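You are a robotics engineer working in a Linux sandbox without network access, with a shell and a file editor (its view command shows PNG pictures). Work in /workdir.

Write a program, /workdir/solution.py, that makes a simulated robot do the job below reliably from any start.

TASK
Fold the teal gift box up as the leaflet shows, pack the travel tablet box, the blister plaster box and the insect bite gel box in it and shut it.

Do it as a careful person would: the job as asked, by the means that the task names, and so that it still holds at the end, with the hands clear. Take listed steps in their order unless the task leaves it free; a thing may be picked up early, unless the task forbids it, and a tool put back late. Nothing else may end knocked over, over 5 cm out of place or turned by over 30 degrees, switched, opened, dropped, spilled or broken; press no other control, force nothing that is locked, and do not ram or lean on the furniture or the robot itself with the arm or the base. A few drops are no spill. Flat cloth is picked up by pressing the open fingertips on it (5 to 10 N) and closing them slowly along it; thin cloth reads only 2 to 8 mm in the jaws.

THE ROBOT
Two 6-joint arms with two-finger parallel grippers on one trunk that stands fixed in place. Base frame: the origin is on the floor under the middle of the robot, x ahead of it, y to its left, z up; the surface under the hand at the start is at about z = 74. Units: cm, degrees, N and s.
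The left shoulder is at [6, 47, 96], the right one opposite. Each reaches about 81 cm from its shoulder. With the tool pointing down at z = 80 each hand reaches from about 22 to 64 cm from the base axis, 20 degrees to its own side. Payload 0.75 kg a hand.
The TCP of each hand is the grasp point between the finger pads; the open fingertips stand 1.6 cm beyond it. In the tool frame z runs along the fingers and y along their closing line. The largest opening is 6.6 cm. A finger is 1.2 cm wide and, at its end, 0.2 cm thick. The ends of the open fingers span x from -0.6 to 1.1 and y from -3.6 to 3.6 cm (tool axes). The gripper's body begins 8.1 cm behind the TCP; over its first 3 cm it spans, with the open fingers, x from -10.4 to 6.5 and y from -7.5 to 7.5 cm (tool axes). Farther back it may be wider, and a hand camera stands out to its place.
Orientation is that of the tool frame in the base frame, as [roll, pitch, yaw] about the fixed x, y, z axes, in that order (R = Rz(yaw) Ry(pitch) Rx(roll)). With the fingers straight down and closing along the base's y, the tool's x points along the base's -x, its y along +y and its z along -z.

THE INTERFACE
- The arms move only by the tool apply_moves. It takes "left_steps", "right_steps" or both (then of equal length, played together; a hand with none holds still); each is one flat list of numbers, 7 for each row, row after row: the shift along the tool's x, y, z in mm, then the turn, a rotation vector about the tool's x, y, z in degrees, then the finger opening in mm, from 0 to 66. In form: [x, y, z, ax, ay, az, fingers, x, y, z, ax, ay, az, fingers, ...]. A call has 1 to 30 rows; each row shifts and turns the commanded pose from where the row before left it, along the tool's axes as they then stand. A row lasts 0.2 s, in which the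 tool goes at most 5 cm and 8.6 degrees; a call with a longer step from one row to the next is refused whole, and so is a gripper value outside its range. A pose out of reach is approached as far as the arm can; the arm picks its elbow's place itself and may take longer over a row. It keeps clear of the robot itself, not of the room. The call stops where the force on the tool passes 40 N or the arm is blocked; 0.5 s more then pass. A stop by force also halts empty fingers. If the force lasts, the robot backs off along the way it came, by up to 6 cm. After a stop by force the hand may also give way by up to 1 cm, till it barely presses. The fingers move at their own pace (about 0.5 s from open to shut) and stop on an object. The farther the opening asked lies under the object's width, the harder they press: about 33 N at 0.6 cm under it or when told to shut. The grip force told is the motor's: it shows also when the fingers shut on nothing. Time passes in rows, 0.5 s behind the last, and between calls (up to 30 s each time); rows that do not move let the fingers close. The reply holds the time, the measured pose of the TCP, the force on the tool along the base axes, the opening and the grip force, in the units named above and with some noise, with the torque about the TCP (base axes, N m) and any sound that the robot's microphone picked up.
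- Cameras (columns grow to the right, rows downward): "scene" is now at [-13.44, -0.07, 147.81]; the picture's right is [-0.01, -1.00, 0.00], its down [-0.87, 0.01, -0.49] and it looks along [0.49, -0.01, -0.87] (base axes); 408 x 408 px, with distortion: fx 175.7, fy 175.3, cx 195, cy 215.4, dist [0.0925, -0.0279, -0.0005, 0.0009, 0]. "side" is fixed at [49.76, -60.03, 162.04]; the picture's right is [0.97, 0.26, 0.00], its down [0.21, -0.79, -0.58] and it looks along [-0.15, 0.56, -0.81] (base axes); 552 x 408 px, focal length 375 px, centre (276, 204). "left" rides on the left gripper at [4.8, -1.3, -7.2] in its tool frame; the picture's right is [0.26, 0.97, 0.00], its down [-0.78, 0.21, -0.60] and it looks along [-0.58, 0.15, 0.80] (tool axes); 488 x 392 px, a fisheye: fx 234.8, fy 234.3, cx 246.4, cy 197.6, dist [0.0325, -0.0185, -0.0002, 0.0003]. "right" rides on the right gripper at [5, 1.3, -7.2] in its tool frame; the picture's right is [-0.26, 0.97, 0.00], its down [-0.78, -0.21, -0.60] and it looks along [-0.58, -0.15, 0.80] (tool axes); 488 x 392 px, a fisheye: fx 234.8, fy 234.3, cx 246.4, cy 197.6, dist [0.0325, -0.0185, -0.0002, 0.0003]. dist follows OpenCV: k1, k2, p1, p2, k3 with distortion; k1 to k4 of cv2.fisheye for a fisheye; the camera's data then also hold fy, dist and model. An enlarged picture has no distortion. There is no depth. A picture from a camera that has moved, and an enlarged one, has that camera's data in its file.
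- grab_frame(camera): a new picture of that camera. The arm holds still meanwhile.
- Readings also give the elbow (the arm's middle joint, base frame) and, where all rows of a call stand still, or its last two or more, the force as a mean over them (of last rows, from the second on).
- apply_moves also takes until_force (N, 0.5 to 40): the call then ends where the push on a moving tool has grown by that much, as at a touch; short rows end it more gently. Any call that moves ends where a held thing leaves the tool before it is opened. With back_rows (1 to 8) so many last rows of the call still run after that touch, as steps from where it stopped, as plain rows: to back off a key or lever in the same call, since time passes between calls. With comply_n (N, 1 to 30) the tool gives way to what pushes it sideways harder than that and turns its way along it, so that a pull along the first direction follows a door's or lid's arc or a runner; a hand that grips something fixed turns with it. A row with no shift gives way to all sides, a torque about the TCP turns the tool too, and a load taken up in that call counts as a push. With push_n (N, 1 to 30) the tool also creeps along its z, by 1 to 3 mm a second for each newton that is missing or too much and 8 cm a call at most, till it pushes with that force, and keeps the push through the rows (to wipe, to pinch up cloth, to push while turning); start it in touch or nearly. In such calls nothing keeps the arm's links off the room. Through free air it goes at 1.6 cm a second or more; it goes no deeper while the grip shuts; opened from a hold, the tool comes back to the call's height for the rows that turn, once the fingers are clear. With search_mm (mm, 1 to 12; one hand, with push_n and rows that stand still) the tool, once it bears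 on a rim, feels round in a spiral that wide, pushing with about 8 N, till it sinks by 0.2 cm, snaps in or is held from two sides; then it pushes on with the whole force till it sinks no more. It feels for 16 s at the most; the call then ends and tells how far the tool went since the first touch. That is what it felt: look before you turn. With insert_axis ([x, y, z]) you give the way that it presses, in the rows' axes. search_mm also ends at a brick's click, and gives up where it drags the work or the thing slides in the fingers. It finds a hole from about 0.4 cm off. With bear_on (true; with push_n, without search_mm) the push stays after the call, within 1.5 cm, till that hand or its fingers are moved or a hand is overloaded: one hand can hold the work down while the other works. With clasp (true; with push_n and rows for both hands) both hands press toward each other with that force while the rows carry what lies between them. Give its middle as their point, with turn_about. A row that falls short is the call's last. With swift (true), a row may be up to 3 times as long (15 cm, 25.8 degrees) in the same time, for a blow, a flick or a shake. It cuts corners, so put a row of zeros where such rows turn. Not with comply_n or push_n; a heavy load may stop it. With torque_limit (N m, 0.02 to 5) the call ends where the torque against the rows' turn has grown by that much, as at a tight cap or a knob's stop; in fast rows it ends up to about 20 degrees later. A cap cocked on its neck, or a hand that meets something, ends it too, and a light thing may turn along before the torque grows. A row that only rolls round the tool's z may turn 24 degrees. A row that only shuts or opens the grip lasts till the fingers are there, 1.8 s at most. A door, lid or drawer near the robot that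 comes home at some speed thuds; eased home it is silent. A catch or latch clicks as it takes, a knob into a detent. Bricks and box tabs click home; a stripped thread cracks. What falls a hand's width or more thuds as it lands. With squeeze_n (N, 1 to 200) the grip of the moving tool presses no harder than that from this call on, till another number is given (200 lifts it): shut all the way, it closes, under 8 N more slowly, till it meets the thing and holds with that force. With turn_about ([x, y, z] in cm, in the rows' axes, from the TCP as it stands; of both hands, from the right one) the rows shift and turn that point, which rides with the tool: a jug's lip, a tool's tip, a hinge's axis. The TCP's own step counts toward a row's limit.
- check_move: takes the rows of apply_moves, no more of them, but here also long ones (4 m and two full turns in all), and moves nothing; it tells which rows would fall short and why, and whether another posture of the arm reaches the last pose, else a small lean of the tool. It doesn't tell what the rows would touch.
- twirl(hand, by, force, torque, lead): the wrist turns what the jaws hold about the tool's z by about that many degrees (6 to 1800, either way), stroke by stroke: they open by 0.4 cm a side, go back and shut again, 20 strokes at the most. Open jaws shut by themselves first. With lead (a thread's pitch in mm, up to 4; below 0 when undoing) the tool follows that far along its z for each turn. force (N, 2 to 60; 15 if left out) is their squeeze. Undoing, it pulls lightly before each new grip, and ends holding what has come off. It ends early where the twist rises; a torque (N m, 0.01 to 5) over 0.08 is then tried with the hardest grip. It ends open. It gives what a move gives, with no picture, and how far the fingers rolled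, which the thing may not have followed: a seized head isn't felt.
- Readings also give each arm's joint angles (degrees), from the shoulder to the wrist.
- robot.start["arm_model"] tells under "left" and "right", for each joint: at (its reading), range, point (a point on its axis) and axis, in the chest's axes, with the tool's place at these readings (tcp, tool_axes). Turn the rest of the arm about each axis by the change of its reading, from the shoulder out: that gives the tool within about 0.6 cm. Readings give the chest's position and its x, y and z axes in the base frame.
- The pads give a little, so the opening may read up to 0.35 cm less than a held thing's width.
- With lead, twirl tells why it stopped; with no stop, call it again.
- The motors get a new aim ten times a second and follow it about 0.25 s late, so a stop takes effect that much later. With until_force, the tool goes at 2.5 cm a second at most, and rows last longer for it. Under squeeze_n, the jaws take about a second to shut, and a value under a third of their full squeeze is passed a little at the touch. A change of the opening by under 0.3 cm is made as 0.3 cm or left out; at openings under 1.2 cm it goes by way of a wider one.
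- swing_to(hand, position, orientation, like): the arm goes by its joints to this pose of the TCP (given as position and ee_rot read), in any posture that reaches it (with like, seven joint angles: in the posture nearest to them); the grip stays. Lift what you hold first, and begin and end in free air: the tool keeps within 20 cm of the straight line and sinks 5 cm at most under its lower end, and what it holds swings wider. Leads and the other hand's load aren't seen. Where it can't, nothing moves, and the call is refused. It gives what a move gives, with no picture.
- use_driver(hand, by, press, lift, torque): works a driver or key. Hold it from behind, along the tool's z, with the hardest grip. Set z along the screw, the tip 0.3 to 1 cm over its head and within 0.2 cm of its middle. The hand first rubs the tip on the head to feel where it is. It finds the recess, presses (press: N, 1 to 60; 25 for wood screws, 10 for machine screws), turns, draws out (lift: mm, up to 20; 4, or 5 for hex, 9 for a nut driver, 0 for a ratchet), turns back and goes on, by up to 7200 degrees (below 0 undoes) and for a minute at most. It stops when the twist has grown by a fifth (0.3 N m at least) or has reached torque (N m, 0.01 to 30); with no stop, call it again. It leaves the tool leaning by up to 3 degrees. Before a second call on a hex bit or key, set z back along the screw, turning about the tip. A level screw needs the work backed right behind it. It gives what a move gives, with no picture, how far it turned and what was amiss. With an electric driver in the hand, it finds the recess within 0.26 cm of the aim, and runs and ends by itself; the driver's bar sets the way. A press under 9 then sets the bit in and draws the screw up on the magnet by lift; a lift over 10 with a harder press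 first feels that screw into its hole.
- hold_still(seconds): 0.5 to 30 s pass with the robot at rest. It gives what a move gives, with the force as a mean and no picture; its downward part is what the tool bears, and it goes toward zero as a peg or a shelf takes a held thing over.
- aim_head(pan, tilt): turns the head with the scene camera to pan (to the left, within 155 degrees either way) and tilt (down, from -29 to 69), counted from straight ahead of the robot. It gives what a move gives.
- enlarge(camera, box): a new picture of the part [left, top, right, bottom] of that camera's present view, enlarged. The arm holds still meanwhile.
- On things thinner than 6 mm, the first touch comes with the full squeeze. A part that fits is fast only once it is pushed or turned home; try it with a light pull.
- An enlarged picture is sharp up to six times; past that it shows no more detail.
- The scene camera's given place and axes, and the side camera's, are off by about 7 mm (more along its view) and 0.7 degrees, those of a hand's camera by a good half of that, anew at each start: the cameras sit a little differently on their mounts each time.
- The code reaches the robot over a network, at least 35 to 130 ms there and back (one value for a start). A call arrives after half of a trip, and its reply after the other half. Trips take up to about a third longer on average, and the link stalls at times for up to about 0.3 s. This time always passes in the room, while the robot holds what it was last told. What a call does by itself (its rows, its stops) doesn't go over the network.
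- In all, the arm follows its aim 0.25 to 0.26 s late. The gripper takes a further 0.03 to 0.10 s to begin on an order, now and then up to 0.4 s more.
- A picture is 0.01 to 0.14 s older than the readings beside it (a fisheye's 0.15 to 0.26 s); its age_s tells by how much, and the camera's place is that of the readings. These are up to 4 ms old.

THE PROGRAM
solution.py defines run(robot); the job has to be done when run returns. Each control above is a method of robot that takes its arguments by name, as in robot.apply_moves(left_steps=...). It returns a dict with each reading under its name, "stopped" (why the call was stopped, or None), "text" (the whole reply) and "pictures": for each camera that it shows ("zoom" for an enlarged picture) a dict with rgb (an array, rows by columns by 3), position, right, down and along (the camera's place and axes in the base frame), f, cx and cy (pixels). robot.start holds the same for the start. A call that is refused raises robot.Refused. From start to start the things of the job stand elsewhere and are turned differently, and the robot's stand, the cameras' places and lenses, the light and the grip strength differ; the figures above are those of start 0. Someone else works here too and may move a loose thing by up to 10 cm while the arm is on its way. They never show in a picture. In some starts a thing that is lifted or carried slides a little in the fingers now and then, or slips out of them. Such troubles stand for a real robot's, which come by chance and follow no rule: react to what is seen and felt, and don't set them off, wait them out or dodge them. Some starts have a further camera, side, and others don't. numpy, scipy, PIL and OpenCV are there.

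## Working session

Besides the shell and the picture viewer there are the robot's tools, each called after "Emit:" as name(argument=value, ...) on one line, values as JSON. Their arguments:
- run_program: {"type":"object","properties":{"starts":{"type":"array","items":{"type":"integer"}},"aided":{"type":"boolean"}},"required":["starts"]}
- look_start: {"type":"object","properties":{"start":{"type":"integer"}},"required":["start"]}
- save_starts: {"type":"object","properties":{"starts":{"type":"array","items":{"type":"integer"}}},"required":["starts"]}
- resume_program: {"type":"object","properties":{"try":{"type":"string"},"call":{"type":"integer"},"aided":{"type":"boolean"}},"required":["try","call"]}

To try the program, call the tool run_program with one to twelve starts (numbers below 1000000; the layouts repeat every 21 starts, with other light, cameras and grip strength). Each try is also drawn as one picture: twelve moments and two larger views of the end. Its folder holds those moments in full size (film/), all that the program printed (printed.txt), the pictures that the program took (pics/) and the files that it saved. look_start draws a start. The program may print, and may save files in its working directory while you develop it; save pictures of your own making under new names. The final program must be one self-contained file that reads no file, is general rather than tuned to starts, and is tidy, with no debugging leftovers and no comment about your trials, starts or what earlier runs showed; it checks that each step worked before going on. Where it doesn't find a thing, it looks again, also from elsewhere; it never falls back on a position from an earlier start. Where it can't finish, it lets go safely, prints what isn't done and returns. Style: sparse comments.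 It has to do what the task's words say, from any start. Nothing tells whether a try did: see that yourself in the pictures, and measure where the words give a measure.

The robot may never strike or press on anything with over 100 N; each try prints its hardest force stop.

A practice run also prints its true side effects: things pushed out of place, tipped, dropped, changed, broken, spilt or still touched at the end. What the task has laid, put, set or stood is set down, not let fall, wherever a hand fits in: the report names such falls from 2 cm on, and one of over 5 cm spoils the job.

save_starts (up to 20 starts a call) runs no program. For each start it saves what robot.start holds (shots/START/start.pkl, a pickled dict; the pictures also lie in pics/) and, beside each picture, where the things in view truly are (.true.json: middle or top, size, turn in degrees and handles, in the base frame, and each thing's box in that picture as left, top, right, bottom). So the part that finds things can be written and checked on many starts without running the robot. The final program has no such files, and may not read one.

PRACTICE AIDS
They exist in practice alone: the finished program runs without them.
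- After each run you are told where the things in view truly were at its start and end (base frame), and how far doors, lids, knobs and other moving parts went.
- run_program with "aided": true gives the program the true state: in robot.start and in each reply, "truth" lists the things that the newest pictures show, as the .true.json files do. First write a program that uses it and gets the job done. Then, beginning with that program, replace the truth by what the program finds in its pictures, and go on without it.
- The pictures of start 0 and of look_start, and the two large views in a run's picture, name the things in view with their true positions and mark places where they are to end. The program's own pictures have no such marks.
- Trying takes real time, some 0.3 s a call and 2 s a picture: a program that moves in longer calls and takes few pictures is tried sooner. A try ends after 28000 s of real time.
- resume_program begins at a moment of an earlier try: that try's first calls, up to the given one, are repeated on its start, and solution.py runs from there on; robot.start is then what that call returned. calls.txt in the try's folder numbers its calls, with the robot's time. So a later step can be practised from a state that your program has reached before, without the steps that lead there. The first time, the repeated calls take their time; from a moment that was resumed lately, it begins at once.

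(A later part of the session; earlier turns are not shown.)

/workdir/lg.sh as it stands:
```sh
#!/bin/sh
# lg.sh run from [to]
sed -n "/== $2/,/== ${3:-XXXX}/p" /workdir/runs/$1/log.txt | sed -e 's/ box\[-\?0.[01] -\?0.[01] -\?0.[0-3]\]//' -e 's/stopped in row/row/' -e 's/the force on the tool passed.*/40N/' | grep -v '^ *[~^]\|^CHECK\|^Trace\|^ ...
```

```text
truly, parts that move: teal gift box right side turns from 90 (shut) to 0 (open) degrees: 0 at the start, 0 to 160.3 on the way, 91.5 at the end; teal gift box right back ear turns from 90 (shut) to 0 (open) degrees: 0 at the start, -75.9 to 170.2 on the way, 89.5 at the end; teal gift box right front ear turns from 90 (shut) to 0 (open) degrees: -0 at the start, -75.9 to 164.2 on the way, 89.6 at the end; teal gift box right lid wing turns from 90 (shut) to 0 (open) degrees: 0 at the start, 0 to 172 on the way, 94 at the end; teal gift box back wall turns from 90 (shut) to 0 (open) degrees: -0 at the start, -0 to 90.6 on the way, 87.4 at the end; teal gift box inner wall turns from 90 (shut) to 0 (open) degrees: 0 at the start, -0.1 to 109.2 on the way, 87.3 at the end; teal gift box front wall turns from 90 (shut) to 0 (open) degrees: -0 at the start, -0.1 to 90.5 on the way, 89.4 at the end; teal gift box wall top turns from 90 (shut) to 0 (open) degrees: -0 at the start, -0 to 97.9 on the way, 91.8 at the end
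{'FW': 90, 'WT': 88, 'IW': 92, 'BW': 89, 'LID': 95, 'FL': 61, 's-': 90, 'e--': 90, 'e-+': 90, 'w-': 97, 's+': 90, 'e+-': 90, 'e++': 90, 'w+': 97} calls 594

start 2115: the program ran to its end; ended at 1358 s after 688 calls; force stops 0; side effects: none; picture: runs/090_start2115/film.png
truly, at the start (base frame, cm): teal gift box middle [47.9, -13.2, 74.1], turned -163.0 degrees; travel tablet box middle [33.3, 10.5, 74.9], turned 92.0 degrees; teal gift box inside top [48.0, -13.4, 74.3], turned -163.0 degrees; blister plaster box middle [44.5, 22.5, 74.8], turned -127.0 degrees; insect bite gel box middle [44.5, -48.8, 75.0], turned -83.0 degrees; teal gift box inner wall middle [43.3, 1.6, 74.1], turned to 0.0 degrees (shut 90.0, open 0.0); teal gift box wall top middle [44.1, -1.0, 74.1], turned to -0.0 degrees (shut 90.0, open 0.0); teal gift box right front ear middle [34.3, -6.8, 74.1], turned to -0.0 degrees (shut 90.0, open 0.0); teal gift box front wall middle [44.9, -3.6, 74.1], turned to -0.0 degrees (shut 90.0, open 0.0); teal gift box right back ear middle [40.4, -26.1, 74.1], turned to 0.0 degrees (shut 90.0, open 0.0); teal gift box right side middle [37.4, -16.5, 74.1], turned to 0.0 degrees (shut 90.0, open 0.0); teal gift box right lid wing middle [44.3, -35.3, 74.1], turned to 0.0 degrees (shut 90.0, open 0.0); teal gift box back wall middle [50.9, -22.9, 74.1], turned to -0.0 degrees (shut 90.0, open 0.0); teal gift box left front ear middle [55.4, -0.2, 74.1], turned to -0.0 degrees (shut 90.0, open 0.0); teal gift box lid middle [53.8, -32.0, 74.1], turned to 0.0 degrees (shut 90.0, open 0.0); teal gift box left side middle [58.5, -10.0, 74.1], turned to 0.0 degrees (shut 90.0, open 0.0)
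truly, at the end (base frame, cm): teal gift box middle [41.1, 2.7, 74.1], turned -179.0 degrees; travel tablet box middle [37.3, 1.9, 75.2], turned 92.0 degrees; teal gift box inside top [41.1, 2.5, 74.3], turned -179.0 degrees; blister plaster box middle [45.7, 2.4, 75.1], turned 92.0 degrees; insect bite gel box middle [41.0, 2.2, 75.3], turned 91.0 degrees; face cream pot middle [42.7, 61.7, 110.9], turned -81.0 degrees; teal gift box wall top middle [41.0, 10.0, 78.9], turned to 91.0 degrees (shut 90.0, open 0.0); teal gift box front wall middle [41.0, 10.4, 76.6], turned to 89.4 degrees (shut 90.0, open 0.0); teal gift box inner wall middle [41.0, 9.7, 76.6], turned to 88.2 degrees (shut 90.0, open 0.0); teal gift box lid flap middle [41.0, 9.2, 77.0], turned to 86.9 degrees (shut 90.0, open 0.0); teal gift box left front ear middle [46.7, 10.2, 76.6], turned to 89.6 degrees (shut 90.0, open 0.0); teal gift box lid middle [41.2, 2.0, 78.9], turned to 92.7 degrees (shut 90.0, open 0.0); teal gift box right side middle [32.5, 2.5, 76.6], turned to 89.4 degrees (shut 90.0, open 0.0); teal gift box right lid wing middle [33.1, 2.1, 77.1], turned to 93.7 degrees (shut 90.0, open 0.0); teal gift box left lid wing middle [49.2, 2.5, 77.1], turned to 94.0 degrees (shut 90.0, open 0.0); teal gift box left side middle [49.8, 2.9, 76.6], turned to 89.9 degrees (shut 90.0, open 0.0)
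truly, parts that move: teal gift box inner wall turns from 90 (shut) to 0 (open) degrees: 0 at the start, -0.1 to 111.4 on the way, 88.2 at the end; teal gift box wall top turns from 90 (shut) to 0 (open) degrees: -0 at the start, -0 to 97.3 on the way, 91 at the end; teal gift box right front ear turns from 90 (shut) to 0 (open) degrees: -0 at the start, -55.3 to 166.8 on the way, 89.6 at the end; teal gift box front wall turns from 90 (shut) to 0 (open) degrees: -0 at the start, -0.1 to 90.5 on the way, 89.4 at the end; teal gift box right back ear turns from 90 (shut) to 0 (open) degrees: 0 at the start, -55.3 to 166.7 on the way, 89.4 at the end; teal gift box right side turns from 90 (shut) to 0 (open) degrees: 0 at the start, 0 to 154.4 on the way, 89.4 at the end; teal gift box right lid wing turns from 90 (shut) to 0 (open) degrees: 0 at the start, 0 to 172 on the way, 93.7 at the end; teal gift box back wall turns from 90 (shut) to 0 (open) degrees: -0 at the start, -0 to 90.6 on the way, 87.2 at the end
{'FW': 90, 'WT': 88, 'IW': 92, 'BW': 88, 'LID': 96, 'FL': 58, 's-': 90, 'e--': 90, 'e-+': 90, 'w-': 97, 's+': 90, 'e+-': 90, 'e++': 90, 'w+': 97} calls 688

start 2116: the program ran to its end; ended at 1139 s after 554 calls; force stops 0; side effects: none; picture: runs/090_start2116/film.png
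truly, at the start (base frame, cm): teal gift box middle [45.5, -2.2, 74.1], turned -179.0 degrees; travel tablet box middle [44.4, 32.6, 74.9], turned -141.0 degrees; teal gift box inside top [45.5, -2.3, 74.3], turned -179.0 degrees; blister plaster box middle [69.4, 16.2, 74.8], turned -66.0 degrees; insect bite gel box middle [60.0, -39.3, 75.0], turned -90.0 degrees; teal gift box right back ear middle [34.6, -12.4, 74.1], turned to 0.0 degrees (shut 90.0, open 0.0); teal gift box right front ear middle [34.3, 7.9, 74.1], turned to -0.0 degrees (shut 90.0, open 0.0); teal gift box right side middle [34.4, -2.4, 74.1], turned to -0.0 degrees (shut 90.0, open 0.0); teal gift box right lid wing middle [35.8, -22.3, 74.1], turned to 0.0 degrees (shut 90.0, open 0.0); teal gift box back wall middle [45.7, -12.2, 74.1], turned to -0.0 degrees (shut 90.0, open 0.0); teal gift box wall top middle [45.3, 10.6, 74.1], turned to -0.0 degrees (shut 90.0, open 0.0); teal gift box inner wall middle [45.2, 13.3, 74.1], turned to 0.0 degrees (shut 90.0, open 0.0); teal gift box front wall middle [45.3, 7.9, 74.1], turned to -0.0 degrees (shut 90.0, open 0.0); teal gift box lid middle [45.8, -21.8, 74.1], turned to 0.0 degrees (shut 90.0, open 0.0); teal gift box left back ear middle [56.7, -12.0, 74.1], turned to 0.0 degrees (shut 90.0, open 0.0); teal gift box lid flap middle [46.0, -30.9, 74.1], turned to 0.0 degrees (shut 90.0, open 0.0)
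truly, at the end (base frame, cm): teal gift box middle [44.0, 4.0, 74.1], turned 177.0 degrees; travel tablet box middle [39.2, 4.0, 75.2], turned 86.0 degrees; teal gift box inside top [44.0, 3.9, 74.3], turned 177.0 degrees; blister plaster box middle [48.1, 3.2, 75.1], turned -94.0 degrees; insect bite gel box middle [43.6, 4.3, 75.3], turned -93.0 degrees; face cream pot middle [52.7, 71.7, 110.9], turned -81.0 degrees; teal gift box wall top middle [44.4, 11.4, 79.0], turned to 90.4 degrees (shut 90.0, open 0.0); teal gift box right front ear middle [38.6, 11.7, 76.6], turned to 89.6 degrees (shut 90.0, open 0.0); teal gift box front wall middle [44.4, 11.7, 76.6], turned to 89.4 degrees (shut 90.0, open 0.0); teal gift box inner wall middle [44.3, 11.0, 76.6], turned to 88.7 degrees (shut 90.0, open 0.0); teal gift box lid flap middle [44.3, 10.6, 77.0], turned to 86.9 degrees (shut 90.0, open 0.0); teal gift box left front ear middle [50.1, 11.1, 76.6], turned to 89.6 degrees (shut 90.0, open 0.0); teal gift box right side middle [35.3, 4.5, 76.6], turned to 89.3 degrees (shut 90.0, open 0.0); teal gift box right lid wing middle [35.9, 4.1, 77.1], turned to 94.1 degrees (shut 90.0, open 0.0); teal gift box lid middle [43.9, 3.3, 78.9], turned to 92.7 degrees (shut 90.0, open 0.0)
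truly, parts that move: teal gift box right back ear turns from 90 (shut) to 0 (open) degrees: 0 at the start, -31.9 to 162 on the way, 89.4 at the end; teal gift box right front ear turns from 90 (shut) to 0 (open) degrees: -0 at the start, -32 to 172 on the way, 89.6 at the end; teal gift box right side turns from 90 (shut) to 0 (open) degrees: -0 at the start, -0.2 to 147.8 on the way, 89.3 at the end; teal gift box right lid wing turns from 90 (shut) to 0 (open) degrees: 0 at the start, -0.1 to 172 on the way, 94.1 at the end; teal gift box back wall turns from 90 (shut) to 0 (open) degrees: -0 at the start, -0 to 90.6 on the way, 87.2 at the end; teal gift box wall top turns from 90 (shut) to 0 (open) degrees: -0 at the start, -0 to 97.6 on the way, 90.4 at the end; teal gift box inner wall turns from 90 (shut) to 0 (open) degrees: 0 at the start, 0 to 110.4 on the way, 88.7 at the end; teal gift box front wall turns from 90 (shut) to 0 (open) degrees: -0 at the start, -0.1 to 90.7 on the way, 89.4 at the end
{'FW': 90, 'WT': 88, 'IW': 92, 'BW': 88, 'LID': 96, 'FL': 60, 's-': 90, 'e--': 90, 'e-+': 90, 'w-': 97, 's+': 90, 'e+-': 90, 'e++': 90, 'w+': 97} calls 554

start 2117: the program ran to its end; ended at 1143 s after 552 calls; force stops 0; side effects: none; picture: runs/090_start2117/film.png
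truly, at the start (base frame, cm): teal gift box middle [48.2, -14.9, 74.1], turned 10.0 degrees; travel tablet box middle [39.7, 25.9, 74.9], turned 83.0 degrees; teal gift box inside top [48.2, -14.7, 74.3], turned 10.0 degrees; blister plaster box middle [50.1, 24.6, 74.8], turned 20.0 degrees; insect bite gel box middle [57.8, -40.2, 75.0], turned 109.0 degrees; teal gift box left side middle [37.3, -16.7, 74.1], turned to 0.0 degrees (shut 90.0, open 0.0); teal gift box left back ear middle [35.6, -6.9, 74.1], turned to 0.0 degrees (shut 90.0, open 0.0); teal gift box left front ear middle [39.1, -26.8, 74.1], turned to -0.0 degrees (shut 90.0, open 0.0); teal gift box back wall middle [46.5, -4.9, 74.1], turned to -0.0 degrees (shut 90.0, open 0.0); teal gift box left lid wing middle [34.9, 3.1, 74.1], turned to 0.0 degrees (shut 90.0, open 0.0); teal gift box front wall middle [49.9, -24.8, 74.1], turned to -0.0 degrees (shut 90.0, open 0.0); teal gift box lid middle [44.8, 4.5, 74.1], turned to 0.0 degrees (shut 90.0, open 0.0); teal gift box wall top middle [50.4, -27.5, 74.1], turned to -0.0 degrees (shut 90.0, open 0.0); teal gift box inner wall middle [50.8, -30.1, 74.1], turned to 0.0 degrees (shut 90.0, open 0.0); teal gift box lid flap middle [43.3, 13.4, 74.1], turned to 0.0 degrees (shut 90.0, open 0.0); teal gift box right side middle [59.1, -13.0, 74.1], turned to 0.0 degrees (shut 90.0, open 0.0)
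truly, at the end (base frame, cm): teal gift box middle [41.7, -3.6, 74.1], turned 5.0 degrees; travel tablet box middle [36.9, -3.8, 75.2], turned 94.0 degrees; teal gift box inside top [41.7, -3.4, 74.3], turned 5.0 degrees; blister plaster box middle [46.2, -2.5, 75.1], turned -84.0 degrees; insect bite gel box middle [41.4, -3.2, 75.3], turned -85.0 degrees; teal gift box wall top middle [42.3, -10.9, 79.0], turned to 89.8 degrees (shut 90.0, open 0.0); teal gift box left front ear middle [36.6, -11.4, 76.5], turned to 89.6 degrees (shut 90.0, open 0.0); teal gift box front wall middle [42.3, -11.2, 76.6], turned to 89.4 degrees (shut 90.0, open 0.0); teal gift box inner wall middle [42.3, -10.5, 76.6], turned to 89.3 degrees (shut 90.0, open 0.0); teal gift box lid flap middle [42.2, -10.1, 77.0], turned to 86.9 degrees (shut 90.0, open 0.0); teal gift box right front ear middle [48.0, -10.4, 76.5], turned to 89.6 degrees (shut 90.0, open 0.0); teal gift box back wall middle [41.1, 4.2, 76.6], turned to 87.4 degrees (shut 90.0, open 0.0); teal gift box left side middle [33.1, -4.3, 76.6], turned to 90.3 degrees (shut 90.0, open 0.0); teal gift box left lid wing middle [33.6, -3.8, 77.1], turned to 94.0 degrees (shut 90.0, open 0.0); teal gift box left back ear middle [35.2, 3.3, 76.5], turned to 89.4 degrees (shut 90.0, open 0.0)
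truly, parts that move: teal gift box left side turns from 90 (shut) to 0 (open) degrees: 0 at the start, 0 to 159.3 on the way, 90.3 at the end; teal gift box left back ear turns from 90 (shut) to 0 (open) degrees: 0 at the start, -72.6 to 171.2 on the way, 89.4 at the end; teal gift box left front ear turns from 90 (shut) to 0 (open) degrees: -0 at the start, -72.6 to 162.3 on the way, 89.6 at the end; teal gift box back wall turns from 90 (shut) to 0 (open) degrees: -0 at the start, -0 to 90.6 on the way, 87.4 at the end; teal gift box left lid wing turns from 90 (shut) to 0 (open) degrees: 0 at the start, 0 to 172 on the way, 94 at the end; teal gift box front wall turns from 90 (shut) to 0 (open) degrees: -0 at the start, -0.1 to 90.5 on the way, 89.4 at the end; teal gift box lid turns from 90 (shut) to 0 (open) degrees: 0 at the start, -7.9 to 92.6 on the way, 92.6 at the end; teal gift box wall top turns from 90 (shut) to 0 (open) degrees: -0 at the start, -0 to 97.3 on the way, 89.8 at the end
{'FW': 90, 'WT': 88, 'IW': 92, 'BW': 91, 'LID': 90, 'FL': 60, 's-': 90, 'e--': 90, 'e-+': 90, 'w-': 97, 's+': 90, 'e+-': 90, 'e++': 90, 'w+': 97} calls 552

start 2118: the program ran to its end; ended at 1140 s after 554 calls; force stops 0; side effects: none; picture: runs/090_start2118/film.png
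truly, at the start (base frame, cm): teal gift box middle [48.9, 2.5, 74.1], turned 162.0 degrees; travel tablet box middle [44.8, 34.2, 74.9], turned 46.0 degrees; teal gift box inside top [48.8, 2.3, 74.3], turned 162.0 degrees; blister plaster box middle [40.8, 21.6, 74.8], turned 18.0 degrees; insect bite gel box middle [52.7, -42.9, 75.0], turned -141.0 degrees; teal gift box right front ear middle [41.6, 15.7, 74.1], turned to -0.0 degrees (shut 90.0, open 0.0); teal gift box right side middle [38.4, 6.0, 74.1], turned to 0.0 degrees (shut 90.0, open 0.0); teal gift box inner wall middle [53.7, 17.2, 74.1], turned to 0.0 degrees (shut 90.0, open 0.0); teal gift box wall top middle [52.9, 14.7, 74.1], turned to -0.0 degrees (shut 90.0, open 0.0); teal gift box front wall middle [52.0, 12.1, 74.1], turned to -0.0 degrees (shut 90.0, open 0.0); teal gift box right lid wing middle [33.1, -13.3, 74.1], turned to 0.0 degrees (shut 90.0, open 0.0); teal gift box right back ear middle [35.3, -3.6, 74.1], turned to 0.0 degrees (shut 90.0, open 0.0); teal gift box lid middle [42.7, -16.2, 74.1], turned to 0.0 degrees (shut 90.0, open 0.0); teal gift box back wall middle [45.7, -7.1, 74.1], turned to -0.0 degrees (shut 90.0, open 0.0); teal gift box lid flap middle [39.9, -24.8, 74.1], turned to 0.0 degrees (shut 90.0, open 0.0); teal gift box left front ear middle [62.6, 8.7, 74.1], turned to -0.0 degrees (shut 90.0, open 0.0)
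truly, at the end (base frame, cm): teal gift box middle [42.5, 3.4, 74.1], turned 178.0 degrees; travel tablet box middle [37.3, 3.3, 75.2], turned -94.0 degrees; teal gift box inside top [42.5, 3.2, 74.3], turned 178.0 degrees; blister plaster box middle [46.8, 2.9, 75.1], turned -92.0 degrees; insect bite gel box middle [41.9, 3.5, 75.3], turned -93.0 degrees; teal gift box wall top middle [42.7, 10.7, 78.9], turned to 90.7 degrees (shut 90.0, open 0.0); teal gift box right front ear middle [37.0, 10.9, 76.6], turned to 89.6 degrees (shut 90.0, open 0.0); teal gift box front wall middle [42.7, 11.1, 76.6], turned to 89.4 degrees (shut 90.0, open 0.0); teal gift box inner wall middle [42.7, 10.4, 76.6], turned to 88.4 degrees (shut 90.0, open 0.0); teal gift box lid flap middle [42.7, 9.9, 77.0], turned to 86.9 degrees (shut 90.0, open 0.0); teal gift box left front ear middle [48.4, 10.5, 76.6], turned to 89.6 degrees (shut 90.0, open 0.0); teal gift box back wall middle [42.2, -4.4, 76.6], turned to 87.4 degrees (shut 90.0, open 0.0); teal gift box right back ear middle [36.2, -3.8, 76.6], turned to 89.4 degrees (shut 90.0, open 0.0); teal gift box right side middle [33.8, 3.7, 76.6], turned to 89.3 degrees (shut 90.0, open 0.0); teal gift box lid middle [42.4, 2.7, 78.9], turned to 92.7 degrees (shut 90.0, open 0.0); teal gift box right lid wing middle [34.4, 3.3, 77.1], turned to 94.5 degrees (shut 90.0, open 0.0)
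truly, parts that move: teal gift box right front ear turns from 90 (shut) to 0 (open) degrees: -0 at the start, -35 to 167.5 on the way, 89.6 at the end; teal gift box right side turns from 90 (shut) to 0 (open) degrees: 0 at the start, 0 to 148.7 on the way, 89.3 at the end; teal gift box inner wall turns from 90 (shut) to 0 (open) degrees: 0 at the start, 0 to 110.9 on the way, 88.4 at the end; teal gift box wall top turns from 90 (shut) to 0 (open) degrees: -0 at the start, -0 to 97 on the way, 90.7 at the end; teal gift box front wall turns from 90 (shut) to 0 (open) degrees: -0 at the start, -0.1 to 90.5 on the way, 89.4 at the end; teal gift box right lid wing turns from 90 (shut) to 0 (open) degrees: 0 at the start, 0 to 172 on the way, 94.5 at the end; teal gift box right back ear turns from 90 (shut) to 0 (open) degrees: 0 at the start, -34.9 to 163.5 on the way, 89.4 at the end; teal gift box lid turns from 90 (shut) to 0 (open) degrees: 0 at the start, -1.6 to 92.7 on the way, 92.7 at the end
{'FW': 90, 'WT': 88, 'IW': 92, 'BW': 88, 'LID': 98, 'FL': 58, 's-': 90, 'e--': 90, 'e-+': 90, 'w-': 97, 's+': 90, 'e+-': 90, 'e++': 90, 'w+': 97} calls 554

start 2119: the program ran to its end; ended at 1167 s after 572 calls; force stops 0; side effects: none; picture: runs/090_start2119/film.png
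truly, at the start (base frame, cm): teal gift box middle [39.5, 0.3, 74.1], turned -151.0 degrees; travel tablet box middle [40.7, 24.6, 74.9], turned -54.0 degrees; teal gift box inside top [39.6, 0.1, 74.3], turned -151.0 degrees; blister plaster box middle [55.4, 32.5, 74.8], turned 143.0 degrees; insect bite gel box middle [51.2, -42.7, 75.0], turned -169.0 degrees; teal gift box back wall middle [44.5, -8.5, 74.1], turned to -0.0 degrees (shut 90.0, open 0.0); teal gift box right back ear middle [34.8, -13.9, 74.1], turned to 0.0 degrees (shut 90.0, open 0.0); teal gift box right lid wing middle [40.6, -22.0, 74.1], turned to 0.0 degrees (shut 90.0, open 0.0); teal gift box lid middle [49.2, -16.8, 74.1], turned to 0.0 degrees (shut 90.0, open 0.0); teal gift box right side middle [29.9, -5.1, 74.1], turned to 0.0 degrees (shut 90.0, open 0.0); teal gift box left back ear middle [54.1, -3.0, 74.1], turned to 0.0 degrees (shut 90.0, open 0.0); teal gift box left lid wing middle [58.1, -12.1, 74.1], turned to 0.0 degrees (shut 90.0, open 0.0); teal gift box lid flap middle [53.6, -24.7, 74.1], turned to 0.0 degrees (shut 90.0, open 0.0); teal gift box left side middle [49.2, 5.7, 74.1], turned to 0.0 degrees (shut 90.0, open 0.0); teal gift box front wall middle [34.6, 9.1, 74.1], turned to -0.0 degrees (shut 90.0, open 0.0); teal gift box right front ear middle [24.9, 3.8, 74.1], turned to -0.0 degrees (shut 90.0, open 0.0)
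truly, at the end (base frame, cm): teal gift box middle [41.7, 1.8, 74.1], turned -179.0 degrees; travel tablet box middle [36.6, 1.2, 75.2], turned -88.0 degrees; teal gift box inside top [41.7, 1.6, 74.3], turned -179.0 degrees; blister plaster box middle [46.1, 1.3, 75.1], turned 90.0 degrees; insect bite gel box middle [41.4, 1.4, 75.3], turned -90.0 degrees; teal gift box wall top middle [41.6, 9.2, 78.9], turned to 90.7 degrees (shut 90.0, open 0.0); teal gift box front wall middle [41.6, 9.5, 76.6], turned to 89.4 degrees (shut 90.0, open 0.0); teal gift box right front ear middle [35.9, 9.1, 76.5], turned to 89.6 degrees (shut 90.0, open 0.0); teal gift box inner wall middle [41.6, 8.8, 76.6], turned to 88.5 degrees (shut 90.0, open 0.0); teal gift box lid flap middle [41.6, 8.3, 77.0], turned to 86.9 degrees (shut 90.0, open 0.0); teal gift box left front ear middle [47.3, 9.2, 76.5], turned to 89.6 degrees (shut 90.0, open 0.0); zinc capsule box middle [41.9, -84.1, 111.0], turned -90.0 degrees; camomile tea box middle [42.5, -84.5, 84.0], turned -90.0 degrees; teal gift box back wall middle [41.8, -6.0, 76.6], turned to 87.4 degrees (shut 90.0, open 0.0); teal gift box right back ear middle [35.9, -5.6, 76.5], turned to 89.5 degrees (shut 90.0, open 0.0); camomile tea box middle [49.8, -84.5, 84.0], turned -90.0 degrees
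truly, parts that move: teal gift box back wall turns from 90 (shut) to 0 (open) degrees: -0 at the start, -0 to 90.6 on the way, 87.4 at the end; teal gift box right back ear turns from 90 (shut) to 0 (open) degrees: 0 at the start, -73.5 to 168.6 on the way, 89.5 at the end; teal gift box right lid wing turns from 90 (shut) to 0 (open) degrees: 0 at the start, 0 to 172 on the way, 94.5 at the end; teal gift box lid turns from 90 (shut) to 0 (open) degrees: 0 at the start, -4.9 to 92.7 on the way, 92.7 at the end; teal gift box right side turns from 90 (shut) to 0 (open) degrees: 0 at the start, 0 to 159.5 on the way, 91.5 at the end; teal gift box left back ear turns from 90 (shut) to 0 (open) degrees: 0 at the start, -64.3 to 171.3 on the way, 89.5 at the end; teal gift box left lid wing turns from 90 (shut) to 0 (open) degrees: 0 at the start, -0.4 to 172 on the way, 94.5 at the end; teal gift box lid flap turns from 90 (shut) to 0 (open) degrees: 0 at the start, -26.5 to 104.5 on the way, 86.9 at the end
{'FW': 90, 'WT': 88, 'IW': 92, 'BW': 88, 'LID': 95, 'FL': 61, 's-': 90, 'e--': 90, 'e-+': 90, 'w-': 97, 's+': 90, 'e+-': 90, 'e++': 90, 'w+': 97} calls 572

start 2120: the program ran to its end; ended at 1132 s after 576 calls; force stops 0; side effects: none; picture: runs/090_start2120/film.png
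truly, at the start (base frame, cm): teal gift box middle [47.6, -3.1, 74.1], turned 179.0 degrees; travel tablet box middle [42.4, 22.7, 74.9], turned 59.0 degrees; teal gift box inside top [47.6, -3.3, 74.3], turned 179.0 degrees; blister plaster box middle [53.1, 29.0, 74.8], turned -9.0 degrees; insect bite gel box middle [59.3, -40.8, 75.0], turned 72.0 degrees; teal gift box right back ear middle [36.4, -13.0, 74.1], turned to 0.0 degrees (shut 90.0, open 0.0); teal gift box right lid wing middle [37.3, -22.9, 74.1], turned to 0.0 degrees (shut 90.0, open 0.0); teal gift box right side middle [36.6, -2.9, 74.1], turned to 0.0 degrees (shut 90.0, open 0.0); teal gift box right front ear middle [36.7, 7.3, 74.1], turned to -0.0 degrees (shut 90.0, open 0.0); teal gift box back wall middle [47.5, -13.2, 74.1], turned to -0.0 degrees (shut 90.0, open 0.0); teal gift box lid middle [47.3, -22.7, 74.1], turned to 0.0 degrees (shut 90.0, open 0.0); teal gift box inner wall middle [47.9, 12.4, 74.1], turned to 0.0 degrees (shut 90.0, open 0.0); teal gift box wall top middle [47.8, 9.7, 74.1], turned to -0.0 degrees (shut 90.0, open 0.0); teal gift box front wall middle [47.8, 7.0, 74.1], turned to -0.0 degrees (shut 90.0, open 0.0); teal gift box lid flap middle [47.2, -31.8, 74.1], turned to 0.0 degrees (shut 90.0, open 0.0); teal gift box left back ear middle [58.5, -13.3, 74.1], turned to 0.0 degrees (shut 90.0, open 0.0)
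truly, at the end (base frame, cm): teal gift box middle [43.4, 2.4, 74.1], turned 175.0 degrees; travel tablet box middle [38.4, 2.3, 75.2], turned 85.0 degrees; teal gift box inside top [43.4, 2.2, 74.3], turned 175.0 degrees; blister plaster box middle [47.7, 1.8, 75.1], turned -95.0 degrees; insect bite gel box middle [43.0, 2.2, 75.3], turned 85.0 degrees; face cream pot middle [52.7, 71.7, 110.9], turned -81.0 degrees; teal gift box wall top middle [44.0, 9.7, 78.9], turned to 90.7 degrees (shut 90.0, open 0.0); teal gift box right front ear middle [38.3, 10.2, 76.6], turned to 89.6 degrees (shut 90.0, open 0.0); teal gift box front wall middle [44.0, 10.0, 76.6], turned to 89.4 degrees (shut 90.0, open 0.0); teal gift box inner wall middle [44.0, 9.3, 76.6], turned to 88.5 degrees (shut 90.0, open 0.0); teal gift box lid flap middle [43.9, 8.9, 77.0], turned to 86.9 degrees (shut 90.0, open 0.0); teal gift box left front ear middle [49.7, 9.2, 76.6], turned to 89.6 degrees (shut 90.0, open 0.0); teal gift box back wall middle [42.8, -5.4, 76.6], turned to 87.4 degrees (shut 90.0, open 0.0); teal gift box right back ear middle [36.8, -4.5, 76.6], turned to 89.4 degrees (shut 90.0, open 0.0); teal gift box right side middle [34.7, 3.1, 76.6], turned to 89.3 degrees (shut 90.0, open 0.0); teal gift box right lid wing middle [35.3, 2.6, 77.1], turned to 94.0 degrees (shut 90.0, open 0.0)
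truly, parts that move: teal gift box right back ear turns from 90 (shut) to 0 (open) degrees: 0 at the start, -34.1 to 164.4 on the way, 89.4 at the end; teal gift box right lid wing turns from 90 (shut) to 0 (open) degrees: 0 at the start, 0 to 172 on the way, 94 at the end; teal gift box right side turns from 90 (shut) to 0 (open) degrees: 0 at the start, -0.1 to 148.6 on the way, 89.3 at the end; teal gift box right front ear turns from 90 (shut) to 0 (open) degrees: -0 at the start, -34.2 to 171.2 on the way, 89.6 at the end; teal gift box back wall turns from 90 (shut) to 0 (open) degrees: -0 at the start, -0 to 90.5 on the way, 87.4 at the end; teal gift box lid turns from 90 (shut) to 0 (open) degrees: 0 at the start, -7.6 to 92.7 on the way, 92.7 at the end; teal gift box inner wall turns from 90 (shut) to 0 (open) degrees: 0 at the start, 0 to 110.7 on the way, 88.5 at the end; teal gift box wall top turns from 90 (shut) to 0 (open) degrees: -0 at the start, -0 to 97.1 on the way, 90.7 at the end
{'FW': 90, 'WT': 88, 'IW': 92, 'BW': 88, 'LID': 96, 'FL': 57, 's-': 90, 'e--': 90, 'e-+': 90, 'w-': 97, 's+': 90, 'e+-': 90, 'e++': 90, 'w+': 97} calls 576

start 2124: the program ran to its end; ended at 1079 s after 527 calls; force stops 1, the hardest at 41 N; side effects: none; picture: runs/090_start2124/film.png
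truly, at the start (base frame, cm): teal gift box middle [49.6, 5.2, 74.1], turned 169.0 degrees; travel tablet box middle [47.6, 35.7, 74.9], turned 79.0 degrees; teal gift box inside top [49.5, 5.0, 74.3], turned 169.0 degrees; blister plaster box middle [66.0, 35.6, 74.8], turned -155.0 degrees; insect bite gel box middle [61.5, -34.4, 75.0], turned -118.0 degrees; teal gift box right lid wing middle [35.9, -12.4, 74.1], turned to 0.0 degrees (shut 90.0, open 0.0); teal gift box right back ear middle [36.8, -2.5, 74.1], turned to 0.0 degrees (shut 90.0, open 0.0); teal gift box lid middle [45.8, -14.1, 74.1], turned to 0.0 degrees (shut 90.0, open 0.0); teal gift box right front ear middle [40.7, 17.4, 74.1], turned to -0.0 degrees (shut 90.0, open 0.0); teal gift box back wall middle [47.6, -4.7, 74.1], turned to -0.0 degrees (shut 90.0, open 0.0); teal gift box right side middle [38.7, 7.3, 74.1], turned to 0.0 degrees (shut 90.0, open 0.0); teal gift box lid flap middle [44.0, -23.0, 74.1], turned to 0.0 degrees (shut 90.0, open 0.0); teal gift box wall top middle [52.0, 17.8, 74.1], turned to -0.0 degrees (shut 90.0, open 0.0); teal gift box front wall middle [51.5, 15.1, 74.1], turned to -0.0 degrees (shut 90.0, open 0.0); teal gift box inner wall middle [52.6, 20.4, 74.1], turned to 0.0 degrees (shut 90.0, open 0.0); teal gift box left lid wing middle [55.6, -16.3, 74.1], turned to 0.0 degrees (shut 90.0, open 0.0)
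truly, at the end (base frame, cm): teal gift box middle [41.8, 3.2, 74.1], turned 178.0 degrees; travel tablet box middle [37.0, 3.1, 75.2], turned 85.0 degrees; teal gift box inside top [41.8, 3.0, 74.3], turned 178.0 degrees; blister plaster box middle [46.4, 2.6, 75.1], turned 87.0 degrees; insect bite gel box middle [41.6, 3.3, 75.3], turned -93.0 degrees; teal gift box wall top middle [42.1, 10.5, 79.0], turned to 90.0 degrees (shut 90.0, open 0.0); teal gift box right front ear middle [36.3, 10.8, 76.6], turned to 89.6 degrees (shut 90.0, open 0.0); teal gift box front wall middle [42.1, 10.9, 76.6], turned to 89.4 degrees (shut 90.0, open 0.0); teal gift box inner wall middle [42.1, 10.2, 76.6], turned to 89.1 degrees (shut 90.0, open 0.0); teal gift box lid flap middle [42.0, 9.7, 77.0], turned to 86.9 degrees (shut 90.0, open 0.0); teal gift box left front ear middle [47.8, 10.3, 76.5], turned to 89.6 degrees (shut 90.0, open 0.0); camomile tea box middle [47.5, -79.5, 84.0], turned -90.0 degrees; camomile tea box middle [54.8, -79.5, 84.0], turned -90.0 degrees; teal gift box back wall middle [41.4, -4.6, 76.6], turned to 87.4 degrees (shut 90.0, open 0.0); teal gift box right back ear middle [35.5, -3.9, 76.6], turned to 89.4 degrees (shut 90.0, open 0.0); teal gift box right side middle [33.1, 3.6, 76.6], turned to 89.2 degrees (shut 90.0, open 0.0)
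truly, parts that move: teal gift box right lid wing turns from 90 (shut) to 0 (open) degrees: 0 at the start, -0.1 to 172 on the way, 94.1 at the end; teal gift box right back ear turns from 90 (shut) to 0 (open) degrees: 0 at the start, -36.9 to 163.8 on the way, 89.4 at the end; teal gift box lid turns from 90 (shut) to 0 (open) degrees: 0 at the start, -8.9 to 92.7 on the way, 92.7 at the end; teal gift box right front ear turns from 90 (shut) to 0 (open) degrees: -0 at the start, -37 to 167 on the way, 89.6 at the end; teal gift box back wall turns from 90 (shut) to 0 (open) degrees: -0 at the start, -0 to 90.5 on the way, 87.4 at the end; teal gift box right side turns from 90 (shut) to 0 (open) degrees: 0 at the start, 0 to 149.3 on the way, 89.2 at the end; teal gift box lid flap turns from 90 (shut) to 0 (open) degrees: 0 at the start, -25.2 to 104.5 on the way, 86.9 at the end; teal gift box wall top turns from 90 (shut) to 0 (open) degrees: -0 at the start, -0.1 to 97.7 on the way, 90 at the end
{'FW': 90, 'WT': 88, 'IW': 92, 'BW': 88, 'LID': 96, 'FL': 58, 's-': 90, 'e--': 90, 'e-+': 90, 'w-': 97, 's+': 90, 'e+-': 90, 'e++': 90, 'w+': 97} calls 527

start 2126: the program ran to its end; ended at 1134 s after 571 calls; force stops 0; side effects: none; picture: runs/090_start2126/film.png
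truly, at the start (base frame, cm): teal gift box middle [38.8, 5.7, 74.1], turned -174.0 degrees; travel tablet box middle [44.7, 31.7, 74.9], turned 88.0 degrees; teal gift box inside top [38.8, 5.5, 74.3], turned -174.0 degrees; blister plaster box middle [60.3, 36.1, 74.8], turned 69.0 degrees; insect bite gel box middle [46.9, -33.7, 75.0], turned -110.0 degrees; teal gift box right lid wing middle [30.7, -15.1, 74.1], turned to 0.0 degrees (shut 90.0, open 0.0); teal gift box inner wall middle [37.3, 21.1, 74.1], turned to 0.0 degrees (shut 90.0, open 0.0); teal gift box right back ear middle [28.8, -5.4, 74.1], turned to 0.0 degrees (shut 90.0, open 0.0); teal gift box lid middle [40.7, -13.9, 74.1], turned to 0.0 degrees (shut 90.0, open 0.0); teal gift box back wall middle [39.8, -4.3, 74.1], turned to -0.0 degrees (shut 90.0, open 0.0); teal gift box wall top middle [37.5, 18.4, 74.1], turned to -0.0 degrees (shut 90.0, open 0.0); teal gift box front wall middle [37.8, 15.7, 74.1], turned to -0.0 degrees (shut 90.0, open 0.0); teal gift box lid flap middle [41.6, -22.9, 74.1], turned to 0.0 degrees (shut 90.0, open 0.0); teal gift box right front ear middle [26.8, 14.8, 74.1], turned to -0.0 degrees (shut 90.0, open 0.0); teal gift box right side middle [27.8, 4.6, 74.1], turned to 0.0 degrees (shut 90.0, open 0.0); teal gift box left front ear middle [48.8, 17.0, 74.1], turned to -0.0 degrees (shut 90.0, open 0.0)
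truly, at the end (base frame, cm): teal gift box middle [41.2, 3.2, 74.1], turned 179.0 degrees; travel tablet box middle [36.4, 1.4, 75.2], turned 86.0 degrees; teal gift box inside top [41.2, 3.0, 74.3], turned 179.0 degrees; blister plaster box middle [45.7, 2.3, 75.1], turned -91.0 degrees; insect bite gel box middle [41.1, 3.2, 75.3], turned -92.0 degrees; teal gift box wall top middle [41.3, 10.5, 79.0], turned to 82.4 degrees (shut 90.0, open 0.0); teal gift box right front ear middle [35.6, 10.6, 76.5], turned to 89.6 degrees (shut 90.0, open 0.0); teal gift box front wall middle [41.3, 10.9, 76.6], turned to 89.5 degrees (shut 90.0, open 0.0); teal gift box inner wall middle [41.3, 10.2, 76.7], turned to 96.6 degrees (shut 90.0, open 0.0); teal gift box lid flap middle [41.3, 9.7, 77.1], turned to 87.2 degrees (shut 90.0, open 0.0); teal gift box left front ear middle [46.9, 10.4, 76.5], turned to 89.6 degrees (shut 90.0, open 0.0); zinc capsule box middle [41.9, -84.1, 111.0], turned -90.0 degrees; camomile tea box middle [42.5, -84.5, 84.0], turned -90.0 degrees; teal gift box back wall middle [41.0, -4.6, 76.6], turned to 87.4 degrees (shut 90.0, open 0.0); teal gift box right back ear middle [35.2, -4.1, 76.5], turned to 89.5 degrees (shut 90.0, open 0.0); teal gift box lid middle [41.1, 2.5, 79.0], turned to 92.4 degrees (shut 90.0, open 0.0)
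truly, parts that move: teal gift box right lid wing turns from 90 (shut) to 0 (open) degrees: 0 at the start, 0 to 172 on the way, 94.2 at the end; teal gift box inner wall turns from 90 (shut) to 0 (open) degrees: 0 at the start, 0 to 114.5 on the way, 96.6 at the end; teal gift box right back ear turns from 90 (shut) to 0 (open) degrees: 0 at the start, -75.4 to 169.4 on the way, 89.5 at the end; teal gift box lid turns from 90 (shut) to 0 (open) degrees: 0 at the start, -5.3 to 92.4 on the way, 92.4 at the end; teal gift box back wall turns from 90 (shut) to 0 (open) degrees: -0 at the start, -0 to 90.6 on the way, 87.4 at the end; teal gift box wall top turns from 90 (shut) to 0 (open) degrees: -0 at the start, -0.2 to 82.5 on the way, 82.4 at the end; teal gift box front wall turns from 90 (shut) to 0 (open) degrees: -0 at the start, -0.1 to 90.5 on the way, 89.5 at the end; teal gift box lid flap turns from 90 (shut) to 0 (open) degrees: 0 at the start, -25.2 to 106 on the way, 87.2 at the end
{'FW': 90, 'WT': 88, 'IW': 92, 'BW': 88, 'LID': 95, 'FL': 61, 's-': 90, 'e--': 90, 'e-+': 90, 'w-': 97, 's+': 90, 'e+-': 90, 'e++': 90, 'w+': 97} calls 571

start 2131: the program ran to its end; ended at 1264 s after 614 calls; force stops 0; side effects: none; picture: runs/090_start2131/film.png
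truly, at the start (base frame, cm): teal gift box middle [48.0, -17.0, 74.1], turned -4.0 degrees; travel tablet box middle [30.6, 6.5, 74.9], turned -72.0 degrees; teal gift box inside top [48.0, -16.9, 74.3], turned -4.0 degrees; blister plaster box middle [54.9, 25.5, 74.8], turned -36.0 degrees; insect bite gel box middle [42.1, -48.4, 75.0], turned -82.0 degrees; teal gift box left lid wing middle [39.3, 3.5, 74.1], turned to 0.0 degrees (shut 90.0, open 0.0); teal gift box left back ear middle [37.7, -6.3, 74.1], turned to 0.0 degrees (shut 90.0, open 0.0); teal gift box lid middle [49.3, 2.5, 74.1], turned to 0.0 degrees (shut 90.0, open 0.0); teal gift box lid flap middle [49.9, 11.6, 74.1], turned to 0.0 degrees (shut 90.0, open 0.0); teal gift box back wall middle [48.7, -7.0, 74.1], turned to -0.0 degrees (shut 90.0, open 0.0); teal gift box left front ear middle [36.3, -26.5, 74.1], turned to -0.0 degrees (shut 90.0, open 0.0); teal gift box left side middle [37.0, -16.3, 74.1], turned to 0.0 degrees (shut 90.0, open 0.0); teal gift box front wall middle [47.3, -27.1, 74.1], turned to -0.0 degrees (shut 90.0, open 0.0); teal gift box right lid wing middle [59.4, 2.2, 74.1], turned to 0.0 degrees (shut 90.0, open 0.0); teal gift box wall top middle [47.1, -29.8, 74.1], turned to -0.0 degrees (shut 90.0, open 0.0); teal gift box inner wall middle [47.0, -32.5, 74.1], turned to 0.0 degrees (shut 90.0, open 0.0)
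truly, at the end (base frame, cm): teal gift box middle [42.1, -3.8, 74.1], turned 3.0 degrees; travel tablet box middle [37.5, -3.7, 75.2], turned -87.0 degrees; teal gift box inside top [42.1, -3.6, 74.3], turned 3.0 degrees; blister plaster box middle [46.9, -3.4, 75.1], turned -87.0 degrees; insect bite gel box middle [42.1, -3.4, 75.3], turned 93.0 degrees; teal gift box wall top middle [42.4, -11.1, 78.9], turned to 91.0 degrees (shut 90.0, open 0.0); teal gift box left front ear middle [36.7, -11.3, 76.5], turned to 89.6 degrees (shut 90.0, open 0.0); teal gift box front wall middle [42.4, -11.4, 76.6], turned to 89.4 degrees (shut 90.0, open 0.0); teal gift box inner wall middle [42.4, -10.7, 76.6], turned to 88.2 degrees (shut 90.0, open 0.0); teal gift box lid flap middle [42.4, -10.3, 77.0], turned to 86.8 degrees (shut 90.0, open 0.0); teal gift box right front ear middle [48.2, -10.8, 76.6], turned to 89.6 degrees (shut 90.0, open 0.0); teal gift box back wall middle [41.7, 4.0, 76.6], turned to 87.4 degrees (shut 90.0, open 0.0); teal gift box left side middle [33.5, -4.1, 76.6], turned to 90.7 degrees (shut 90.0, open 0.0); teal gift box left back ear middle [35.8, 3.3, 76.5], turned to 89.5 degrees (shut 90.0, open 0.0); teal gift box left lid wing middle [34.0, -3.7, 77.1], turned to 94.3 degrees (shut 90.0, open 0.0); teal gift box lid middle [42.1, -3.0, 78.9], turned to 92.7 degrees (shut 90.0, open 0.0)
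truly, parts that move: teal gift box left lid wing turns from 90 (shut) to 0 (open) degrees: 0 at the start, -0.3 to 172 on the way, 94.3 at the end; teal gift box left back ear turns from 90 (shut) to 0 (open) degrees: 0 at the start, -71.9 to 170.3 on the way, 89.5 at the end; teal gift box lid turns from 90 (shut) to 0 (open) degrees: 0 at the start, -12.7 to 92.7 on the way, 92.7 at the end; teal gift box lid flap turns from 90 (shut) to 0 (open) degrees: 0 at the start, -25 to 103.5 on the way, 86.8 at the end; teal gift box back wall turns from 90 (shut) to 0 (open) degrees: -0 at the start, -0 to 90.6 on the way, 87.4 at the end; teal gift box left front ear turns from 90 (shut) to 0 (open) degrees: -0 at the start, -72 to 162.9 on the way, 89.6 at the end; teal gift box left side turns from 90 (shut) to 0 (open) degrees: 0 at the start, 0 to 159 on the way, 90.7 at the end; teal gift box front wall turns from 90 (shut) to 0 (open) degrees: -0 at the start, -0.1 to 90.5 on the way, 89.4 at the end
{'FW': 90, 'WT': 88, 'IW': 92, 'BW': 88, 'LID': 101, 'FL': 53, 's-': 90, 'e--': 90, 'e-+': 90, 'w-': 97, 's+': 90, 'e+-': 90, 'e++': 90, 'w+': 97} calls 614
```

```bash
cd /workdir && ./lg.sh 090_start2126 fold_front fold_back; ./lg.sh 090_start2126 shut | grep '^anchor\|^rim'; echo; ./lg.sh 090_start2120 fold_front fold_back | grep '^seat\|^low\|^ridge'; echo; grep -h '^anchor2\|^off' runs/090*/log.txt | cut -c1-90; grep '^STOP\|^TRAVEL' runs/090*/log.txt | cut -c1-150
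```

```text
== fold_front
held     rfe=88 F=[-6 -7 19] e=[ 0.11  0.33 -0.11]
close     (-1.46,0.15)(4.71,-0.04) w=6.03 g=9 F=[-10  13  13]
prised   IW=7 WT=5 (-0.42,0.18)(4.59,0.93) w=4.93 g=12 F=[-12  19  16]
prised   IW=12 WT=9 (-0.44,0.15)(4.42,1.59) w=4.93 g=12 F=[-13  21  15]
prised   IW=31 WT=11 (-0.38,0.21)(3.55,3.08) w=4.73 g=10 F=[-16  26  14]
prised   IW=38 WT=10 (-0.02,0.26)(3.29,3.42) w=4.44 g=7 F=[-18  29  14]
nudge    IW=14 LS=92 WT=-0 (-4.45,2.73)(0.22,3.38) w=4.58 g=2 F=[ 20 -13  -7]
nudge    RS=92 (-4.49,2.97)(0.18,3.62) w=4.58 g=1 F=[-14  10   4]
feel 0.05 
raised   FW=90 IW=37 WT=60 lfe=90 rfe=90 (-2.13,5.14)(0.62,3.05) w=3.31 g=2 F=[-6  5  9]
tuck     FW=83 IW=60 WT=71 (-2.18,3.73)(0.66,2.30) w=3.04 g=1 F=[-9  9  8]
tucked   FW=88 IW=77 WT=78 (-2.21,1.73)(0.42,1.74) w=2.49 g=3 F=[ 8 -9  2]
low      IW=79 (-2.20,1.35)(0.43,1.34) w=2.49 g=4 F=[-6  9 10]
seat 2   FW=90 IW=111 WT=69 (-0.68,1.29)(0.30,1.33) w=0.84 g=21 F=[-15  20  10]
seat -8  IW=114 WT=65 (-0.80,1.36)(0.28,1.21) w=0.96 g=33 F=[ 16 -14  -3]
seat 0   IW=105 WT=75 (-0.67,1.24)(0.28,1.24) w=0.81 g=33 F=[-9 10  9]
seat 7   IW=101 WT=80 (-0.67,1.12)(0.37,1.24) w=0.9 g=33 F=[-7 11 12] heard: click, click
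look19 WT=88/78 IW=93/101 s-=92 s+=92 
held     FW=90 WT=78 F=[ 5  1 18] e=[ 0.    0.29 -0.12]
ridge    IW=97 WT=82 F=[ 8 -9 25] e=[-0.02 -0.02 -0.09]
look20 WT=88/82 
== fold_back
anchor    (-0.20,4.95)(-0.16,4.93) w=5.89 g=0 F=[ 4 -2 14]
anchor2   (-0.15,4.94)(-0.14,4.92) w=5.89 g=0 F=[-3  1 15]
rim      FL=87 LID=92 (-2.38,5.04)(-0.47,5.06) w=1.77 g=1 F=[ 3 -4  9]

low      IW=60 (-2.56,1.14)(0.12,1.13) w=2.54 g=2 F=[-10  11   7]
seat 2   FW=90 IW=110 RS=89 WT=70 (-0.95,1.12)(0.04,1.17) w=0.85 g=27 F=[-17  20   7]
seat -8  IW=111 WT=69 (-1.08,1.21)(-0.01,1.07) w=0.94 g=31 F=[ 17 -18  -5]
seat 0   IW=104 WT=77 (-0.92,1.10)(0.05,1.10) w=0.83 g=27 F=[-12  13   7]
seat 7   FW=90 IW=100 WT=80 (-0.96,0.99)(0.09,1.11) w=0.91 g=29 F=[-8 13 11] heard: click, click
ridge    IW=88 WT=91 F=[10 -7 26] e=[ 0.05  0.03 -0.17]

anchor2   (-0.28,4.85)(-0.27,4.87) w=5.94 g=0 F=[ 1  1 15]
off      LID=58 (0.40,5.76)(0.41,5.77) w=5.97 g=0 F=[13 -8 -9]
anchor2   (-0.17,4.96)(-0.11,4.91) w=5.9 g=0 F=[ 1  0 19]
off       (0.61,5.65)(0.61,5.68) w=5.9 g=0 F=[11 -7 -9]
anchor2   (-0.42,4.79)(-0.39,4.78) w=6.17 g=0 F=[11 -5 18]
off       (0.23,5.70)(0.29,5.68) w=5.89 g=0 F=[12 -9 -8]
anchor2   box[-0.3 -0.2 0.2] (-0.53,4.97)(-0.45,4.98) w=5.9 g=0 F=[-9  5 15]
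off      LID=53 box[-0.2 -0.4 0.6] (0.28,5.71)(0.31,5.73) w=5.9 g=0 F=[ 11  -9 -10]
anchor2   (-0.11,4.97)(-0.10,4.98) w=6.11 g=0 F=[ 5 -2 18]
off       (0.80,5.36)(0.89,5.31) w=6.11 g=0 F=[12 -8 -8]
anchor2   (-0.30,5.02)(-0.27,5.01) w=6.01 g=2 F=[ 6 -2 20]
off      LID=53 (0.46,5.75)(0.46,5.75) w=5.89 g=0 F=[10 -7 -8]
anchor2   (-0.19,4.88)(-0.13,4.86) w=5.88 g=0 F=[ 0 -1 14]
off      LID=56 (0.52,5.86)(0.55,5.85) w=5.88 g=0 F=[12  8 -8]
anchor2   (-0.17,4.89)(-0.16,4.89) w=5.94 g=0 F=[ 7 -4 18]
off      LID=54 (0.61,5.54)(0.62,5.53) w=5.95 g=0 F=[12 -8 -8]
anchor2   (-0.34,4.88)(-0.32,4.88) w=5.93 g=0 F=[-2  1 15]
off      LID=56 (0.37,5.51)(0.48,5.63) w=5.95 g=0 F=[11 -8 -8]
anchor2   (-0.42,4.94)(-0.37,4.94) w=5.9 g=0 F=[ 4 -2 14]
off      LID=58 (0.45,5.72)(0.51,5.65) w=5.9 g=0 F=[13 -8 -8]
anchor2   (-0.12,4.98)(-0.09,4.98) w=5.9 g=0 F=[ 0  0 17]
off      LID=57 (0.61,5.40)(0.66,5.40) w=5.9 g=0 F=[11 -7 -9]
anchor2   (-0.15,4.94)(-0.14,4.92) w=5.89 g=0 F=[-3  1 15]
off      LID=55 box[-0.0 -0.3 0.0] (0.46,5.54)(0.46,5.50) w=5.89 g=0 F=[12 -8 -8]
anchor2   (-0.22,4.86)(-0.12,4.87) w=5.97 g=0 F=[ 3  3 15]
off      LID=58 (0.57,5.53)(0.68,5.51) w=5.98 g=0 F=[12  7 -9]
runs/090_start2112/log.txt:TRAVEL left 1.13
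runs/090_start2115/log.txt:TRAVEL left 0.72
runs/090_start2115/log.txt:TRAVEL left 1.09
runs/090_start2115/log.txt:TRAVEL left 0.7
runs/090_start2115/log.txt:STOP the insect bite gel box is not in the jaws 
runs/090_start2115/log.txt:STOP the insect bite gel box is not in the jaws 
runs/090_start2120/log.txt:TRAVEL left 0.62
runs/090_start2124/log.txt:STOP stopped in row 2 (right hand): the force on the tool passed its limit at 41 N (the readings are from after the stop); 
runs/090_start2126/log.txt:STOP the insect bite gel box is not in the jaws 
runs/090_start2131/log.txt:TRAVEL left 1.44
runs/090_start2131/log.txt:TRAVEL left 0.68
runs/090_start2131/log.txt:TRAVEL left 0.83
runs/090_start2131/log.txt:STOP the blister plaster box is not in the jaws 
```

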